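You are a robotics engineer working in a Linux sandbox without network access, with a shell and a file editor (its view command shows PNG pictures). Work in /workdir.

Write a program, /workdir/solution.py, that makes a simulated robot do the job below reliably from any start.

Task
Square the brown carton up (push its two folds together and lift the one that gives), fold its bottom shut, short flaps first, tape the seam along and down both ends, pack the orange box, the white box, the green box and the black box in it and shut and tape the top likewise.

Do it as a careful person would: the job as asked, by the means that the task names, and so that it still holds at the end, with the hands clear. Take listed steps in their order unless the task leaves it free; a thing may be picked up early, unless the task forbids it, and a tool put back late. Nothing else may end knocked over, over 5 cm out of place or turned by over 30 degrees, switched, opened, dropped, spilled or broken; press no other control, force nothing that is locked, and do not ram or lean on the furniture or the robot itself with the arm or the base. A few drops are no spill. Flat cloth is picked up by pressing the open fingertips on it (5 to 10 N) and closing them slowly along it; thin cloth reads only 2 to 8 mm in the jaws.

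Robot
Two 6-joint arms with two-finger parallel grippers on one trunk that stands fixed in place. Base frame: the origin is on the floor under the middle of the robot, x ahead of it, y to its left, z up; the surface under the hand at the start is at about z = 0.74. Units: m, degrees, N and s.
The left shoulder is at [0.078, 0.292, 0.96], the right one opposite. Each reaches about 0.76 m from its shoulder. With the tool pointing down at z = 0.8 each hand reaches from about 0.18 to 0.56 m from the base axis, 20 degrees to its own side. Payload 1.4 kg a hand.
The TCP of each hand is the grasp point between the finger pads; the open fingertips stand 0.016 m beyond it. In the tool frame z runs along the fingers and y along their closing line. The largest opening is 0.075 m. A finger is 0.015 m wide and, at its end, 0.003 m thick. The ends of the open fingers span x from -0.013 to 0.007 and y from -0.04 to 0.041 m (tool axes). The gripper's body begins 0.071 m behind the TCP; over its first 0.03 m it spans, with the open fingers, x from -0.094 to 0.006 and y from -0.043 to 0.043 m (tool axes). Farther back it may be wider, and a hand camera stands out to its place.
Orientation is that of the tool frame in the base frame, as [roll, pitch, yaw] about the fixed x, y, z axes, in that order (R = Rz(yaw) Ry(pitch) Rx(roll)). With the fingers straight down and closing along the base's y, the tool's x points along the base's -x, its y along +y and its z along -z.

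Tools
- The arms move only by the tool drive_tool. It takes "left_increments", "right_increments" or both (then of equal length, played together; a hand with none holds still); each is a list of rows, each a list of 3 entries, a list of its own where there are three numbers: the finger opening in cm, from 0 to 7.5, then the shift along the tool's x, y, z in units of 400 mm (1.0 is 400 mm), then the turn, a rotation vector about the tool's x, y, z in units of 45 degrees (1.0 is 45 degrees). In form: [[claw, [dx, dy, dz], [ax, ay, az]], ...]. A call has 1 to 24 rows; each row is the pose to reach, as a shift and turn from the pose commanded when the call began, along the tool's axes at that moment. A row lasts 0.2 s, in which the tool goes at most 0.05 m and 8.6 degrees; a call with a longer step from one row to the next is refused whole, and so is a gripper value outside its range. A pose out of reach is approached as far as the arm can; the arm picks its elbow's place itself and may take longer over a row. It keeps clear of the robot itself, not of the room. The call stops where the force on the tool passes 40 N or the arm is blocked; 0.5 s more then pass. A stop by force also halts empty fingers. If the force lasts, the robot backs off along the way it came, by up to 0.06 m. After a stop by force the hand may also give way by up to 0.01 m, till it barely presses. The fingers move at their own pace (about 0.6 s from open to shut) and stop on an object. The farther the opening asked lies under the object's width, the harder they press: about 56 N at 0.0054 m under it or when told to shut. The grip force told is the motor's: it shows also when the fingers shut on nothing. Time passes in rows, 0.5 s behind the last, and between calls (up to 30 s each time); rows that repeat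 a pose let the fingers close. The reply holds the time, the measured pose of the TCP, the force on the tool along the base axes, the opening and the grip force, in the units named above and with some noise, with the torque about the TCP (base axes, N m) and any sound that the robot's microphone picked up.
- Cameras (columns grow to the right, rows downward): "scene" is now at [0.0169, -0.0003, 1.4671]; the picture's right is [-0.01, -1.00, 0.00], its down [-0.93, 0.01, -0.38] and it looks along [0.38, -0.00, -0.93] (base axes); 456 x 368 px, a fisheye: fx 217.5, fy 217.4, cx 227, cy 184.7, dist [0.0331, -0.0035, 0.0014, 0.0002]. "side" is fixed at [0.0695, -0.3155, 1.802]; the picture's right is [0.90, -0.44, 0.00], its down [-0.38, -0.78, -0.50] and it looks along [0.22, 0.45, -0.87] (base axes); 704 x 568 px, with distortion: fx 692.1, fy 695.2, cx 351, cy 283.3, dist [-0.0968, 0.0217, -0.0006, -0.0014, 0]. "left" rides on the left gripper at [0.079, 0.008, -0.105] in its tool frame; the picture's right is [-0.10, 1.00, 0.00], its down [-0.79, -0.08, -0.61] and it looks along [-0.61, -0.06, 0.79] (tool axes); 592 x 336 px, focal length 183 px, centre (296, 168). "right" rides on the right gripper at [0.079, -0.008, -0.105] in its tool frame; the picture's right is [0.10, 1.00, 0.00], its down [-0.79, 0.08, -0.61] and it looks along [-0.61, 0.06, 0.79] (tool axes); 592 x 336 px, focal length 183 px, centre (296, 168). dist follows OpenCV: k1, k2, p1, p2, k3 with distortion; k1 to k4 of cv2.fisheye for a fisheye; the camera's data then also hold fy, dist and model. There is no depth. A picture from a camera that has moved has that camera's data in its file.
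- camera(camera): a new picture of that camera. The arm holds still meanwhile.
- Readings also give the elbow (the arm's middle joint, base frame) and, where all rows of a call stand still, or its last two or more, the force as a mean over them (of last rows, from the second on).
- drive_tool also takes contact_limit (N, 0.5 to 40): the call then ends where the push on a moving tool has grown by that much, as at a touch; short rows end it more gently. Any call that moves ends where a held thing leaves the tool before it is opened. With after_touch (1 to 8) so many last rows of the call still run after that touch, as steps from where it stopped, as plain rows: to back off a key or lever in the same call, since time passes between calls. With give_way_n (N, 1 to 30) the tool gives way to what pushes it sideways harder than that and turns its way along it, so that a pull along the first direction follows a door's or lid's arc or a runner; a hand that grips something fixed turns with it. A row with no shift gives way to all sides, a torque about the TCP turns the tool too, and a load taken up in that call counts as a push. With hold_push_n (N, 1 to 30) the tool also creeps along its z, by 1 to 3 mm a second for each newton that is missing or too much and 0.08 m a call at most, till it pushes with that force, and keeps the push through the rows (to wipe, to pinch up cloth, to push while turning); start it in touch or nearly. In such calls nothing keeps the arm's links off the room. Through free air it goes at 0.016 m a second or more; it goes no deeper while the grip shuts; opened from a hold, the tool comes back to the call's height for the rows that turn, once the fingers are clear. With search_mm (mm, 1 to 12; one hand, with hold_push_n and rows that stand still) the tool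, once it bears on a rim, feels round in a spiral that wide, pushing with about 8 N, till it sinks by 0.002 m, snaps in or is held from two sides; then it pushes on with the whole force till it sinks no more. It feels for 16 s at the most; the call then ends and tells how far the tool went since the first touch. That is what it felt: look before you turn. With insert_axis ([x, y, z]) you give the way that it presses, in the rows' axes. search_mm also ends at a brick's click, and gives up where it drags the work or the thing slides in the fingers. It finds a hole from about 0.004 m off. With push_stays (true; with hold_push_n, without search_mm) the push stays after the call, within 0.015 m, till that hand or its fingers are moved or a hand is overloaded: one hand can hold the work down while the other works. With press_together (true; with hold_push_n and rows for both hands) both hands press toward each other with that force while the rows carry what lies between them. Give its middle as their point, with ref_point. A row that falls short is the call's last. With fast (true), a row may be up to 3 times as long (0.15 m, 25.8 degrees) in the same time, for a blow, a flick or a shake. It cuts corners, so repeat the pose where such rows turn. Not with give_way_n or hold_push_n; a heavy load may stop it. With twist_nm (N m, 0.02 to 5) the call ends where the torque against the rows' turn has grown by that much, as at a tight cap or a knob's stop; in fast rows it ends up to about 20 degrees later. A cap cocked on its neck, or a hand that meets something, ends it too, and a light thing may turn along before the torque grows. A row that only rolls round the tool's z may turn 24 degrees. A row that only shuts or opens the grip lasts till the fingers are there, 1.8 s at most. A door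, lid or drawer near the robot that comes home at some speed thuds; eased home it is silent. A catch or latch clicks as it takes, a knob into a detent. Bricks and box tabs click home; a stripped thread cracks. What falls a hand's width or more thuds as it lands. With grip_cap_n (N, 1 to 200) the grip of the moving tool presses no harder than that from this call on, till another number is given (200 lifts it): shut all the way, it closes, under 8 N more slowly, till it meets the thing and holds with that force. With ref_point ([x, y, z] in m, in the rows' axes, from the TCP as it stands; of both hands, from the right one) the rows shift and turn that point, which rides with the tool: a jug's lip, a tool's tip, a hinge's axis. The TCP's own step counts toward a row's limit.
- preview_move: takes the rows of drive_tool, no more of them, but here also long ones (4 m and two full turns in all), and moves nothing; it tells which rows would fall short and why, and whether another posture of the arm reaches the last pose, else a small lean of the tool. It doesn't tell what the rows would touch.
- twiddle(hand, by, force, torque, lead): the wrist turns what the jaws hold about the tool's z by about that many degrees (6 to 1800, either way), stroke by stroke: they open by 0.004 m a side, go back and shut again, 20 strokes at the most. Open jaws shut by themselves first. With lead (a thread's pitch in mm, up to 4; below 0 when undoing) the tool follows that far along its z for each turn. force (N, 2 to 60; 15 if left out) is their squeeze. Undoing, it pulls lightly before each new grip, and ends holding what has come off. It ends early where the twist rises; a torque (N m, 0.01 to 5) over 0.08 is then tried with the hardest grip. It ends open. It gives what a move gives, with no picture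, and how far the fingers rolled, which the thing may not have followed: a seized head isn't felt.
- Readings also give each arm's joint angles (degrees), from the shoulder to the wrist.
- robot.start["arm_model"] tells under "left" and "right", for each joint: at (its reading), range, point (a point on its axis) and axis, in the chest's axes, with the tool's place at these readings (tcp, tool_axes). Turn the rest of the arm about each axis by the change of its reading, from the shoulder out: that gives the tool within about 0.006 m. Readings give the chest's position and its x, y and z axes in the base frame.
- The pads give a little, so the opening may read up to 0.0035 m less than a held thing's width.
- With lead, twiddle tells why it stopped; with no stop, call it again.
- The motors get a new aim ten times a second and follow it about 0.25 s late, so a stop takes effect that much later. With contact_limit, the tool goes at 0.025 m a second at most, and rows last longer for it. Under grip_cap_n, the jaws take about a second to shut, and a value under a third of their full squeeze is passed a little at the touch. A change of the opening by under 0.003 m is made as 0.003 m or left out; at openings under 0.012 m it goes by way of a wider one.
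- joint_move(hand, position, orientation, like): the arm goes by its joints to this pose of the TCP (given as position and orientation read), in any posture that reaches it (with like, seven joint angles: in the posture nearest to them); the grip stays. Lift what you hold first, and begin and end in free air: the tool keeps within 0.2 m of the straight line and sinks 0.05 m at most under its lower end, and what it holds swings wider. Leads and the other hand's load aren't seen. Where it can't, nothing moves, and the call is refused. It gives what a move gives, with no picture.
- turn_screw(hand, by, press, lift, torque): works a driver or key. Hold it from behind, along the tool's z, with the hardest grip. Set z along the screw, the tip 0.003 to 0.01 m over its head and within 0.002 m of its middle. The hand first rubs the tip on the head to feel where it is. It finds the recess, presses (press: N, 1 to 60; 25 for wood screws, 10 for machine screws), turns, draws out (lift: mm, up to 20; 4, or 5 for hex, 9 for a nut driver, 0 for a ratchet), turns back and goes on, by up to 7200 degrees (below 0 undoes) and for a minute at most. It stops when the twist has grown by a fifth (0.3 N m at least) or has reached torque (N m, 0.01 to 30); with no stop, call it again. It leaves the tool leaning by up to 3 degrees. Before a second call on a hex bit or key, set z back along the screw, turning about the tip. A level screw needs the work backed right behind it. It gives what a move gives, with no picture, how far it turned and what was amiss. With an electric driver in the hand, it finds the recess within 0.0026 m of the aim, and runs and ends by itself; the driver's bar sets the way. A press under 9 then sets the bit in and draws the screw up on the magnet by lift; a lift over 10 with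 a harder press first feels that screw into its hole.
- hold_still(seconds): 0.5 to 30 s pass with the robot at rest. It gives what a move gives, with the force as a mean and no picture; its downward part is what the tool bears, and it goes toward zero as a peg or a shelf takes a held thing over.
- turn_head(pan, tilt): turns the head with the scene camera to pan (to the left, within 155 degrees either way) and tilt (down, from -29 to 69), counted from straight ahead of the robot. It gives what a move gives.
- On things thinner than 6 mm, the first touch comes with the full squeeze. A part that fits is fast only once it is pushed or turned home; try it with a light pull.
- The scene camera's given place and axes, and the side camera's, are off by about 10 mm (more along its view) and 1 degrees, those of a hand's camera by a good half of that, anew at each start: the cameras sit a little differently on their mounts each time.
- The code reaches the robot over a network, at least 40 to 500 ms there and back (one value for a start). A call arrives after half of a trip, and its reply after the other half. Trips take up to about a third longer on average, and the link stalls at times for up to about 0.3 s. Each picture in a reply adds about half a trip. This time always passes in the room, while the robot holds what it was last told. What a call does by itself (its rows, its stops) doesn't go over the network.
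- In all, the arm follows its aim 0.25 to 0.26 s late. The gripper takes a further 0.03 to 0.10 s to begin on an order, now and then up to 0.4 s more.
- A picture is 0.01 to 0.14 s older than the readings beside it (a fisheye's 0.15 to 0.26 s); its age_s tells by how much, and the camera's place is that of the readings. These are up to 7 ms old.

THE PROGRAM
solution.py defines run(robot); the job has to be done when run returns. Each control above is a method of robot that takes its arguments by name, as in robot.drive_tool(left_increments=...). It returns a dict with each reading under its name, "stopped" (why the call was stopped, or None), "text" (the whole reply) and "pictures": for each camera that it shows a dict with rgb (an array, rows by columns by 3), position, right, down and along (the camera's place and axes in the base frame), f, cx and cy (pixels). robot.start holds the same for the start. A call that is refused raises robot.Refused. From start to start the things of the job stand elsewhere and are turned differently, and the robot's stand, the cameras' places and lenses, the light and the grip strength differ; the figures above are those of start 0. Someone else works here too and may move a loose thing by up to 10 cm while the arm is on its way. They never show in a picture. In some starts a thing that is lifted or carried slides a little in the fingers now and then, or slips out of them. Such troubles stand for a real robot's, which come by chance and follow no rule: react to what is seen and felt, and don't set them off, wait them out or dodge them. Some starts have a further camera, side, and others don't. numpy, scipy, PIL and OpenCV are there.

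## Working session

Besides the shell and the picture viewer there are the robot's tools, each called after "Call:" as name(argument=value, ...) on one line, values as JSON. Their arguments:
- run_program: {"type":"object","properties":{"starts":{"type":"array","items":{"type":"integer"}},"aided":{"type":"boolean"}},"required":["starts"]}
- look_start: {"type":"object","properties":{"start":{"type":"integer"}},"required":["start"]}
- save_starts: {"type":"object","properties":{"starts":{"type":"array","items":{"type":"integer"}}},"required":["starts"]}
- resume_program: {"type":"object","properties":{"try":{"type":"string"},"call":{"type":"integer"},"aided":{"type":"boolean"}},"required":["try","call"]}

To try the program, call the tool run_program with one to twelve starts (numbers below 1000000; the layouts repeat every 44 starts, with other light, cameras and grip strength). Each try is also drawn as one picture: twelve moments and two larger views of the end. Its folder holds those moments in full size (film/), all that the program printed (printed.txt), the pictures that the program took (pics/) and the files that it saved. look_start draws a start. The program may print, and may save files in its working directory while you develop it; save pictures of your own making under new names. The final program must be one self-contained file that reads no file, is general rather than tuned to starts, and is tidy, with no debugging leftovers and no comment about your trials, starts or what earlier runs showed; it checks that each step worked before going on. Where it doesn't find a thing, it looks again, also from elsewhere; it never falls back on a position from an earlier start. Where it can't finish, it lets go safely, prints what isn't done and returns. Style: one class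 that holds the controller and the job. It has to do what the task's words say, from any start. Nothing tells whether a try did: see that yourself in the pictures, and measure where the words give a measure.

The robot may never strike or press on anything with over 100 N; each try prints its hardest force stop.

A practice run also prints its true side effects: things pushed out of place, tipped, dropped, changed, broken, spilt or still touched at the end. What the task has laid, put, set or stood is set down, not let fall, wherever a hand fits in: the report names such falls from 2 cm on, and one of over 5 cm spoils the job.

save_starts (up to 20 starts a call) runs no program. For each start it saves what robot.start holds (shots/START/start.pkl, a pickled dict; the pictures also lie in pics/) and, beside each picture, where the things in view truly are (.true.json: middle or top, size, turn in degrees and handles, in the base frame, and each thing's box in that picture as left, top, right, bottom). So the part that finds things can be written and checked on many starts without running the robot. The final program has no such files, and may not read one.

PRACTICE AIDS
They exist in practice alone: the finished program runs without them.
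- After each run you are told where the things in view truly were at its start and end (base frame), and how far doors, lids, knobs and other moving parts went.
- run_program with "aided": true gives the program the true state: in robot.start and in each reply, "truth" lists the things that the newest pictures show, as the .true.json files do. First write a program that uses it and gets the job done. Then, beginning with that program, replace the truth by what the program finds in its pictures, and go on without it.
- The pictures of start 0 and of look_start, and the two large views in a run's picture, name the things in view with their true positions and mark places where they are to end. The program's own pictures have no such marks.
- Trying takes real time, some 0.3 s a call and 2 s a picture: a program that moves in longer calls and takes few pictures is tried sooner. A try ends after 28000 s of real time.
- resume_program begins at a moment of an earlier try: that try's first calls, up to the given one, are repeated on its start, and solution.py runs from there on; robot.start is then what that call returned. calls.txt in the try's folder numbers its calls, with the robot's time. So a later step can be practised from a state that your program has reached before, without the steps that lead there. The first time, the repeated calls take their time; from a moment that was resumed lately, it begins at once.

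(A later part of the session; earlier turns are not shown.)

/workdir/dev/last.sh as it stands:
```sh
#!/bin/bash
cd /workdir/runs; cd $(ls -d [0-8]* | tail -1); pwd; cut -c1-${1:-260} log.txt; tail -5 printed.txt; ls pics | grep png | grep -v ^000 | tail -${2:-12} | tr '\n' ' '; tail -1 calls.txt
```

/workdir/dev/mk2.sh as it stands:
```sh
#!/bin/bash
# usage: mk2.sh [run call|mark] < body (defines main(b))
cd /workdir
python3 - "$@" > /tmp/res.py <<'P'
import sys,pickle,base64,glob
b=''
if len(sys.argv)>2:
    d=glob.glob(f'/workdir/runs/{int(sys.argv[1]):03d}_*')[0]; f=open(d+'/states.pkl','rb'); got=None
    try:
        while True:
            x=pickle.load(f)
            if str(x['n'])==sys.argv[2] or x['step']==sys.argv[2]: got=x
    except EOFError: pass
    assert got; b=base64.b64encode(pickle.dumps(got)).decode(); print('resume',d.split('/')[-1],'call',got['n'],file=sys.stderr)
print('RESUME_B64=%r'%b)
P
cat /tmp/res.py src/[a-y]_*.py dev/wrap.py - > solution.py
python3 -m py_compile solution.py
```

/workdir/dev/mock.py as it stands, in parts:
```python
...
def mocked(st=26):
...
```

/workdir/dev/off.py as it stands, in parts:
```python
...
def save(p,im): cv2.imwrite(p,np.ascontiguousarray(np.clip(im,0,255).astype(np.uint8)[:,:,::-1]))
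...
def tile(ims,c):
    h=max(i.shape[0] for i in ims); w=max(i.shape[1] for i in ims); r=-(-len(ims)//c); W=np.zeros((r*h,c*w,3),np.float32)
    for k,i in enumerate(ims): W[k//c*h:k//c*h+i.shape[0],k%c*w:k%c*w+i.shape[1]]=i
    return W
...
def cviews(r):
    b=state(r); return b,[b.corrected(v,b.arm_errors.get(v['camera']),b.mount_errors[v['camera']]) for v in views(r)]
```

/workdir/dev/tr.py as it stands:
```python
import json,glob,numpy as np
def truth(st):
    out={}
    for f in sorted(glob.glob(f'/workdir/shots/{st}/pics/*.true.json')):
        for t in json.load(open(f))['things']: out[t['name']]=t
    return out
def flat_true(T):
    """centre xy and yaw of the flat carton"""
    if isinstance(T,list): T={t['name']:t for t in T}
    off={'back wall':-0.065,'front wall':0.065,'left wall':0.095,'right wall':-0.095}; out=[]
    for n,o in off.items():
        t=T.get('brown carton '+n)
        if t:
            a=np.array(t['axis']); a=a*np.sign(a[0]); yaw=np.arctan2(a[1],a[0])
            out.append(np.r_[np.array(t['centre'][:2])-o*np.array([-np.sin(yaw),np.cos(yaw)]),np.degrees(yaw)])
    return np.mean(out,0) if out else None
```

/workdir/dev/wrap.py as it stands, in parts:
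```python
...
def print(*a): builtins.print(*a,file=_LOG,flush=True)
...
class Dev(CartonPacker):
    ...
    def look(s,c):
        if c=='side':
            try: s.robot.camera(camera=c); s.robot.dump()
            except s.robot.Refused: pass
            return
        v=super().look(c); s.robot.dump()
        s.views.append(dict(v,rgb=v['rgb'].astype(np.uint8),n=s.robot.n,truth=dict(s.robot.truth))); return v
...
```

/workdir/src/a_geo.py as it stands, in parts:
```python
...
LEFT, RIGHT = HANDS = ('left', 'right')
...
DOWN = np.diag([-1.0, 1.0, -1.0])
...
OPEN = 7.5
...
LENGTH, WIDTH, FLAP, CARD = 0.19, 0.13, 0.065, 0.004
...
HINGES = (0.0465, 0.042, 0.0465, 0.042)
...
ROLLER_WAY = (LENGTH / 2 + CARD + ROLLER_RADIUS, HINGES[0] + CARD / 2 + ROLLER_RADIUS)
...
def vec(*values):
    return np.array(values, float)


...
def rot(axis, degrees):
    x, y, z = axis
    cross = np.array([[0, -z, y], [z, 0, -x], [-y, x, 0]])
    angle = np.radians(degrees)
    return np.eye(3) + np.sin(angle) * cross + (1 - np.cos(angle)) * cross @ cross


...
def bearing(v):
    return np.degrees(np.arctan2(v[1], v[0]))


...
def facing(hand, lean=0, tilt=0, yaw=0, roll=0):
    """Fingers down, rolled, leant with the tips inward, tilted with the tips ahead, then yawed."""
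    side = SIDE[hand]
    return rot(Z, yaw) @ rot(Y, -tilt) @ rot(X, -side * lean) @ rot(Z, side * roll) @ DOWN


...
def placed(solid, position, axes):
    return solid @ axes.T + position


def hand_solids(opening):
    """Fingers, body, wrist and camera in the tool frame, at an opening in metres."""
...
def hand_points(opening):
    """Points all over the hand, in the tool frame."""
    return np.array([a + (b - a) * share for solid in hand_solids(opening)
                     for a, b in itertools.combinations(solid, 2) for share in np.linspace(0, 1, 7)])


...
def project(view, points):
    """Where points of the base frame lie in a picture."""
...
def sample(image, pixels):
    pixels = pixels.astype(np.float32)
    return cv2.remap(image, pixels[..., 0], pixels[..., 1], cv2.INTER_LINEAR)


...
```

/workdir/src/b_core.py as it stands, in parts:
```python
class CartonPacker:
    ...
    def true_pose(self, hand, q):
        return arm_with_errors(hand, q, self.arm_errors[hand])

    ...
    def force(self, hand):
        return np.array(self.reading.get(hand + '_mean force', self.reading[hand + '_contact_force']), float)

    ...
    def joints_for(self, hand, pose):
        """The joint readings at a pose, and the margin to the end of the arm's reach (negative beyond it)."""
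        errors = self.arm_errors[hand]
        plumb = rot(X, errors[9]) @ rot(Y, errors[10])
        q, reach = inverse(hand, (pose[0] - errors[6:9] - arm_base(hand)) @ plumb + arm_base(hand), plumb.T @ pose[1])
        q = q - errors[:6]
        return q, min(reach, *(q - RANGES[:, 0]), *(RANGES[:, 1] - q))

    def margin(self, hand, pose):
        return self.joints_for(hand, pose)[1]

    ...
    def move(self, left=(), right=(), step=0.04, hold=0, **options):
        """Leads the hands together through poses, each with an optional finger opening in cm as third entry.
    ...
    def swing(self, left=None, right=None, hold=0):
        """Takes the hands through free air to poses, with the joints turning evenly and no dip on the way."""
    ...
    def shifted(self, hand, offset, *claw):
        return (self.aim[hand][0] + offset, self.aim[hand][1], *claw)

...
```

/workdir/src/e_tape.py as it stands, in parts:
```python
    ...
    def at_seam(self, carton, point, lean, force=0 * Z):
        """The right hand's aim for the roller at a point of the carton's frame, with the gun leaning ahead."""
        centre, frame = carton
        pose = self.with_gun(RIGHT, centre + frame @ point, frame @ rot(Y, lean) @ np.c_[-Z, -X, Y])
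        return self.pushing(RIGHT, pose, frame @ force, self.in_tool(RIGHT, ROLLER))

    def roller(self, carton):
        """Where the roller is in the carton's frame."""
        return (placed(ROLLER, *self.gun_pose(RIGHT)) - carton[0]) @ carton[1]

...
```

Call:
resume_program(try="062_start26", call=625, aided=true)

```text
start 26: the program ran to its end; ended at 1193 s after 13 calls; force stops 0; side effects: none; picture: runs/063_start26/film.png
truly, at the start (base frame, m): orange box middle [0.62, -0.148, 0.757], turned 109.0 degrees; brown carton inside top [0.333, 0.078, 0.808], turned -89.0 degrees; white box middle [0.574, 0.067, 0.757], turned -93.0 degrees; green box middle [0.615, 0.157, 0.757], turned -96.0 degrees; black box middle [0.54, 0.18, 0.757], turned -93.0 degrees; brown carton back bottom flap middle [0.295, -0.052, 0.75], turned to 0.0 degrees (shut 90.0, open 0.0); brown carton back wall middle [0.374, -0.051, 0.75], turned to 178.0 degrees (shut 90.0, open 0.0); brown carton front bottom flap middle [0.294, 0.078, 0.742], turned to 0.0 degrees (shut 90.0, open 0.0); brown carton left bottom flap middle [0.298, 0.108, 0.748], turned to 0.0 degrees (shut 90.0, open 0.0); red tape gun middle [0.409, 0.329, 0.769], turned 10.0 degrees; brown carton back top flap middle [0.453, -0.051, 0.75], turned to 0.0 degrees (shut 90.0, open 0.0); brown carton left wall middle [0.373, 0.109, 0.748], turned to 2.0 degrees (shut 90.0, open 0.0); brown carton left top flap middle [0.447, 0.109, 0.748], turned to 0.0 degrees (shut 90.0, open 0.0); brown carton front top flap middle [0.452, 0.079, 0.742], turned to 0.0 degrees (shut 90.0, open 0.0); white guide roller middle [0.405, 0.485, 0.762], turned -90.0 degrees; roll hub middle [0.29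, 0.505, 0.756], turned -90.0 degrees
truly, at the end (base frame, m): brown carton middle [0.368, -0.063, 0.787], turned 154.0 degrees; white box middle [0.388, -0.014, 0.76], turned -116.0 degrees; green box middle [0.332, 0.016, 0.798], turned 64.0 degrees; black box middle [0.387, -0.012, 0.794], turned 64.0 degrees; roll hub middle [0.29, 0.505, 0.756], turned -90.0 degrees; clamp disc middle [0.3, 0.645, 0.747], turned -90.0 degrees; white guide roller middle [0.405, 0.485, 0.762], turned -90.0 degrees; guard film roll middle [0.29, 0.785, 0.755], turned -90.0 degrees; black guide roller middle [0.47, 0.485, 0.762], turned -90.0 degrees; red tape gun middle [0.415, 0.33, 0.769], turned 12.0 degrees
truly, parts that move: brown carton back bottom flap turns from 90 (shut) to 0 (open) degrees: 0 at the start, 0 to 90.4 on the way, 90 at the end; brown carton back wall turns from 90 (shut) to 0 (open) degrees: 178 at the start, 89.7 to 178 on the way, 89.7 at the end; brown carton front bottom flap turns from 90 (shut) to 0 (open) degrees: 0 at the start, 0 to 90.5 on the way, 90 at the end; brown carton left bottom flap turns from 90 (shut) to 0 (open) degrees: 0 at the start, 0 to 95.8 on the way, 95.7 at the end; brown carton back top flap turns from 90 (shut) to 0 (open) degrees: 0 at the start, 0 to 90.4 on the way, 90.3 at the end; brown carton left wall turns from 90 (shut) to 0 (open) degrees: 2 at the start, 2 to 90.3 on the way, 90.3 at the end; brown carton left top flap turns from 90 (shut) to 0 (open) degrees: 0 at the start, 0 to 166.2 on the way, 98.3 at the end; brown carton front top flap turns from 90 (shut) to 0 (open) degrees: 0 at the start, -0.4 to 91 on the way, 90.3 at the end
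```

```bash
cd /workdir && dev/last.sh 300 14 | grep -v '^    \|^  File'; cat > /tmp/a.py <<'E'
exec(open('/workdir/dev/off.py').read())
b,vs=cviews(63); ims=[]
for v in vs[1:]:
    c=v['rgb'][:260,120:480]; r=np.log((c[...,0]+3)/(c[...,2]+3)); ims+=[c*1.4,np.dstack([np.clip((r-0.3)*300,0,255)]*3)]
save('v/a.png',tile(ims,4))
E
python3 /tmp/a.py
```

```text
/workdir/runs/063_start26
   carton [  0.3974  -0.0029 -26.1245] 0.62 109 95
(array([ 32.9874,  64.5806,  29.3169,  84.422 ,  91.4992, -95.4666]), np.float64(3.577995386783428))
!! joint limit right -12.7 [ 33.  64.  13. 101.  91. -96.]
!! joint limit right -8.8 [ 33.  68.  13.  97.  91. -96.]
!! joint limit right -12.7 [ 33.  64.  13. 101.  91. -96.]
(array([45.8433, 26.3722, 95.8861, 58.351 , 90.9018, 21.8264]), np.float64(29.649002154755607))
690_scene.png 694_right.png 700_left.png 638 1192.6 s drive_tool
```

View /workdir/v/a.png

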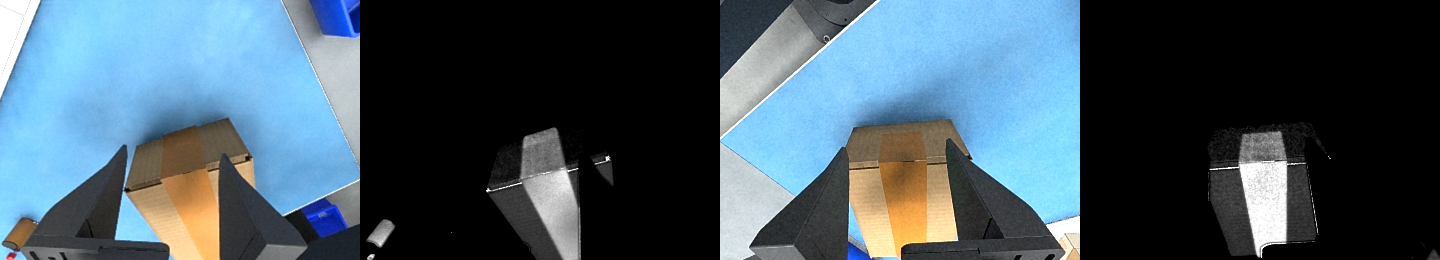

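```bash
cd /workdir && cat >> dev/off.py <<'E'
def unfold(carton,vnear,vlid,vfar,k=1):
    c,F=carton; ys=np.arange(0.075,-0.075,-0.001/k); e,t=LENGTH/2+CARD,HINGES[0]+CARD/2; out=[]
    for v,pts in ((vnear,[(-e,z) for z in np.arange(-0.05,t,0.001/k)]),(vlid,[(x,t) for x in np.arange(-e,e,0.001/k)]),(vfar,[(e,z) for z in np.arange(t,-0.05,-0.001/k)])):
        P=np.array([[(x,y,z) for x,z in pts] for y in ys]); out+=[sample(v['rgb'],project(v,placed(P,c,F))),np.zeros((len(ys),2,3),np.float32)]
    return np.hstack(out)
E
cat > /tmp/a.py <<'E'
exec(open('/workdir/dev/off.py').read())
b,vs=cviews(63); c=unfold(b.carton,vs[2],vs[0],vs[1],1.5); r=np.log((c[...,0]+3)/(c[...,2]+3))
print(r[113,::15].round(2)); print(r[45,::15].round(2))
save('v/a.png',tile([c*1.3,np.dstack([np.clip((r-0.3)*300,0,255)]*3)],2))
E
python3 /tmp/a.py
```

```text
[-0.66  0.15  0.35  0.38  0.62  0.7   0.72  0.67  0.69  0.59  0.93  1.11  1.11  1.15  1.14  1.19  1.2   1.19  1.22  1.26  1.19  1.2   1.23  1.25  1.23  1.26  1.25  1.26  1.25  1.02  0.83  0.66  0.68  0.63  0.68  0.69
  0.67  0.75  0.73  0.63]
[-0.64  0.04  0.38  0.37  0.38  0.38  0.4   0.33  0.35  0.3   0.44  0.45  0.49  0.49  0.5   0.49  0.49  0.5   0.49  0.48  0.49  0.47  0.49  0.49  0.48  0.49  0.49  0.48  0.48  0.1   0.47  0.37  0.37  0.35  0.35  0.34
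  0.37  0.37  0.32  0.27]
```

View /workdir/v/a.png

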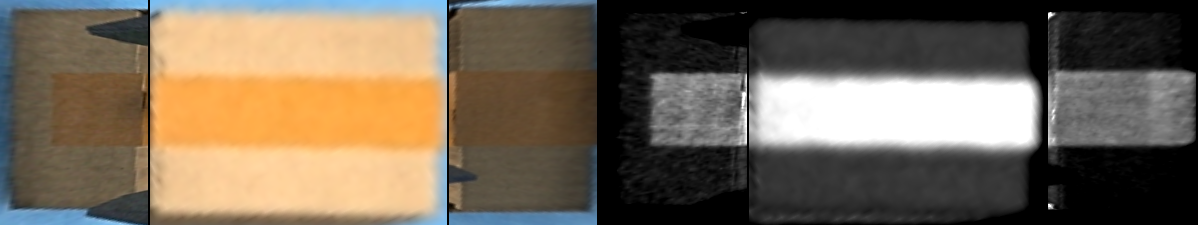

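```bash
cd /workdir && cat > /tmp/b.py <<'E'
def main(b):
    carton=b.carton; c,F=carton; end,top=ROLLER_WAY; psi=bearing(F[:,0])
    for lean in (38,34,30,26,22):
        b.move(right=b.at_seam(carton,vec(end,b.steer,0.012),lean,vec(-5,0,-0.5)),step=0.008,hold=1)
        print(lean,(b.roller(carton)*1000).round(),(b.force(RIGHT)@F).round(1),b.reading.get('heard'))
        if 'snap' in str(b.reading.get('heard')): break
    b.move(right=[b.at_seam(carton, vec(x, 0, z), l) for x, z, l in ((0.135,0.012,lean),(0.15, 0.03, 22), (0.16, 0.06, 15), (0.16, 0.09, 10), (0.14, 0.13, 10))], step=0.015)
    b.move(b.shifted(LEFT, 0.08 * Z))
    b.swing(b.true_pose(LEFT, b.PARKED), b.true_pose(RIGHT, b.GUN_ASIDE))
    h=LEFT; ax=facing(h,0,0,psi-115); p=(c+F@(0.13,0.0,0.095),ax); print(b.joints_for(h,p))
    b.swing(**{h:(p[0]+0.05*Z,ax,OPEN)}); b.move(**{h:p},hold=2); b.look(h)
E
dev/mk2.sh 62 596 < /tmp/b.py
```

```text
resume 062_start26 call 596
```

Call:
resume_program(try="062_start26", call=596)

```text
start 26: the program ran to its end; ended at 1127 s after 8 calls; force stops 0; side effects: ct gun is still touched; picture: runs/064_start26/film.png
truly, at the start (base frame, m): orange box middle [0.62, -0.148, 0.757], turned 109.0 degrees; brown carton inside top [0.333, 0.078, 0.808], turned -89.0 degrees; white box middle [0.574, 0.067, 0.757], turned -93.0 degrees; green box middle [0.615, 0.157, 0.757], turned -96.0 degrees; black box middle [0.54, 0.18, 0.757], turned -93.0 degrees; brown carton back bottom flap middle [0.295, -0.052, 0.75], turned to 0.0 degrees (shut 90.0, open 0.0); brown carton back wall middle [0.374, -0.051, 0.75], turned to 178.0 degrees (shut 90.0, open 0.0); brown carton front bottom flap middle [0.294, 0.078, 0.742], turned to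 0.0 degrees (shut 90.0, open 0.0); brown carton left bottom flap middle [0.298, 0.108, 0.748], turned to 0.0 degrees (shut 90.0, open 0.0); red tape gun middle [0.409, 0.329, 0.769], turned 10.0 degrees; brown carton back top flap middle [0.453, -0.051, 0.75], turned to 0.0 degrees (shut 90.0, open 0.0); brown carton left wall middle [0.373, 0.109, 0.748], turned to 2.0 degrees (shut 90.0, open 0.0); brown carton left top flap middle [0.447, 0.109, 0.748], turned to 0.0 degrees (shut 90.0, open 0.0); brown carton front top flap middle [0.452, 0.079, 0.742], turned to 0.0 degrees (shut 90.0, open 0.0); white guide roller middle [0.405, 0.485, 0.762], turned -90.0 degrees; roll hub middle [0.29, 0.505, 0.756], turned -90.0 degrees
truly, at the end (base frame, m): brown carton middle [0.368, -0.063, 0.787], turned 154.0 degrees; white box middle [0.388, -0.014, 0.76], turned -116.0 degrees; green box middle [0.332, 0.016, 0.798], turned 64.0 degrees; black box middle [0.387, -0.012, 0.794], turned 64.0 degrees; brown carton left top flap middle [0.455, -0.031, 0.824], turned to 98.3 degrees (shut 90.0, open 0.0); brown carton left wall middle [0.485, -0.046, 0.787], turned to 90.3 degrees (shut 90.0, open 0.0); brown carton back top flap middle [0.413, 0.027, 0.833], turned to 90.3 degrees (shut 90.0, open 0.0); brown carton front top flap middle [0.382, -0.033, 0.833], turned to 90.3 degrees (shut 90.0, open 0.0); red tape gun middle [0.413, -0.325, 1.193], turned 47.0 degrees; brown carton back wall middle [0.427, 0.056, 0.787], turned to 89.7 degrees (shut 90.0, open 0.0); brown carton back bottom flap middle [0.413, 0.027, 0.742], turned to 90.0 degrees (shut 90.0, open 0.0); brown carton front bottom flap middle [0.382, -0.033, 0.742], turned to 90.0 degrees (shut 90.0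, open 0.0); brown carton right top flap middle [0.34, 0.024, 0.829], turned to 90.0 degrees (shut 90.0, open 0.0); brown carton right bottom flap middle [0.34, 0.024, 0.745], turned to 89.7 degrees (shut 90.0, open 0.0); brown carton right wall middle [0.311, 0.039, 0.787], turned to 90.3 degrees (shut 90.0, open 0.0); carton leaflet middle [0.769, 0.07, 0.873], turned -90.0 degrees
truly, parts that move: brown carton back bottom flap turns from 90 (shut) to 0 (open) degrees: 0 at the start, 0 to 90.4 on the way, 90 at the end; brown carton back wall turns from 90 (shut) to 0 (open) degrees: 178 at the start, 89.7 to 178 on the way, 89.7 at the end; brown carton front bottom flap turns from 90 (shut) to 0 (open) degrees: 0 at the start, 0 to 90.5 on the way, 90 at the end; brown carton left bottom flap turns from 90 (shut) to 0 (open) degrees: 0 at the start, 0 to 95.8 on the way, 95.7 at the end; brown carton back top flap turns from 90 (shut) to 0 (open) degrees: 0 at the start, 0 to 90.4 on the way, 90.3 at the end; brown carton left wall turns from 90 (shut) to 0 (open) degrees: 2 at the start, 2 to 90.3 on the way, 90.3 at the end; brown carton left top flap turns from 90 (shut) to 0 (open) degrees: 0 at the start, 0 to 166.2 on the way, 98.3 at the end; brown carton front top flap turns from 90 (shut) to 0 (open) degrees: 0 at the start, -0.4 to 91 on the way, 90.3 at the end
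```

```bash
cd /workdir && dev/last.sh 300 14 | grep -v '^    \|^  File'; cat > /tmp/a.py <<'E'
exec(open('/workdir/dev/off.py').read())
b,vs=cviews(64); c=unfold(b.carton,vs[0],vs[0],vs[0],1.5); r=np.log((c[...,0]+3)/(c[...,2]+3))
save('v/a.png',tile([c[:,200:]*1.3,np.dstack([np.clip((r-0.3)*300,0,255)]*3)[:,200:],vs[0]['rgb'][:226,100:500]],3))
E
python3 /tmp/a.py
```

```text
/workdir/runs/064_start26
#597 heard rip, snap
38 [105.  -2.  10.] [ 8.9  1.1 -4.5] rip, snap
(array([ 43.0699,  73.7664,  12.8516,  94.0531,  90.9438, -95.8213]), np.float64(-61.806301746906826))
!! joint limit left -10.7 [ 43.  69.  13.  99.  91. -96.]
!! joint limit left -8.4 [ 43.  71.  13.  96.  91. -96.]
668_left.png 604 1126.7 s camera
```

View /workdir/v/a.png

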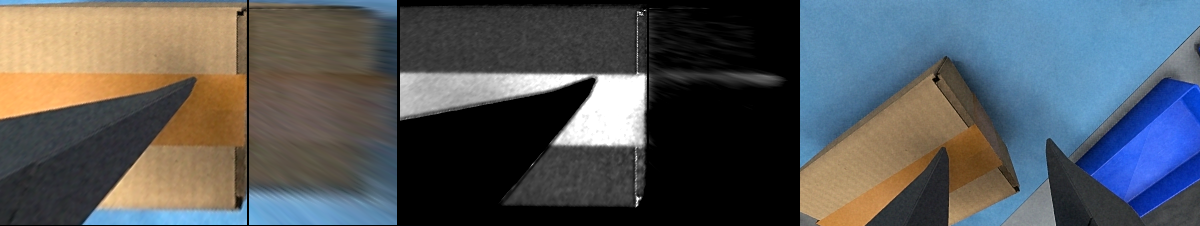

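```bash
cd /workdir && cat > /tmp/a.py <<'E'
exec(open('/workdir/dev/mock.py').read())
b=mocked(26); rng=np.random.default_rng(0)
cam={LEFT:(vec(0.079,0.008,-0.105),np.c_[(-0.1,1,0),(-0.79,-0.08,-0.61),(-0.61,-0.06,0.79)]),RIGHT:(vec(0.079,-0.008,-0.105),np.c_[(0.1,1,0),(-0.79,0.08,-0.61),(-0.61,0.06,0.79)])}
Cs=[(vec(x,y,z),rot(Z,p)) for x in (0.385,0.415) for y in (-0.055,0.045) for z in (0.7875,0.851) for p in (-30,-21)]
def ev(h,end,v):
    x,y,z,yaw,tilt,lean=v; A=rot(Y,-tilt)@rot(X,lean)@rot(Z,yaw)@DOWN; p=vec(x,y,z)
    cp=p+A@cam[h][0]; cA=A@cam[h][1]
    pts=np.array([(end*0.099,yy,zz) for yy in (-0.05,0,0.05) for zz in (0.04,0.01)]); l=(pts-cp)@cA; px=l[:,:2]/l[:,2:]*183
    if l[:,2].min()<0.03 or (np.abs(px)>(270,150)).any(): return -9
    for s in hand_solids(0.075)[:3]:
        ls=(placed(s,p,A)-cp)@cA; e=ConvexHull(ls[:,:2]/np.maximum(ls[:,2:],0.004)*183).equations
        if (px@e[:,:2].T+e[:,2]).max(1).min()<6: return -8
    d=cp-pts[3]; cos=end*d[0]/np.linalg.norm(d)
    m=min(b.margin(h,(c+F@p+dz*Z,F@A)) for c,F in Cs for dz in (0,0.03))
    P=placed(hand_points(0.075),p,A); g=(np.abs(P)-(0.099,0.069,0.049)).max(1).min(); low=P[:,2].min()
    far=max(placed(P,c,F)[:,0].max() for c,F in Cs); near=min(placed(P,c,F)[:,0].min() for c,F in Cs)
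    return cos+min(m-3,0)/20+min(g-0.02,0)*30+min(low-0.03,0)*30+min(0.635-far,0)*30+min(near-0.185,0)*30
for h,end,v0 in ((RIGHT,1,(0.17,-0.08,0.06,100,10,0)),(LEFT,-1,(-0.11,0.03,0.085,0,0,0))):
    v=np.array(v0,float); s=ev(h,end,v)
    for i in range(1500):
        w=v+rng.normal(size=6)*(0.02,0.03,0.015,15,6,8)*rng.choice([1,0.3]); t=ev(h,end,w)
        if t>s: v,s=w,t
    print(h,v.round(3),s)
E
time python3 /tmp/a.py
```

```text
right [  0.182  -0.068   0.061 148.393  -4.245  25.259] 0.6433316281008866
left [-0.084  0.098  0.08  16.429 38.233  1.789] 0.648589105546967
real	0m5.303s
user	0m5.283s
sys	0m0.108s
```

```bash
cd /workdir && sed -i 's/min(m-3,0)/min(m-6,0)/; s/0.635-far/0.615-far/; s/near-0.185/near-0.205/; s/g-0.02,0/g-0.025,0/; s/for dz in (0,0.03)/for dz in (0,0.05)/' /tmp/a.py && cat >> /tmp/a.py <<'E'
print(ev(RIGHT,1,(0.16,-0.06,0.07,145,5,25)),ev(LEFT,-1,(-0.075,0.09,0.09,15,30,0)))
E
python3 /tmp/a.py
```

```text
right [  0.183  -0.093   0.06  140.392 -10.809  33.021] 0.60364097855376
left [ -0.088   0.086   0.074  34.169  33.768 -30.546] 0.5632330668428538
-8 0.3508370826419001
```

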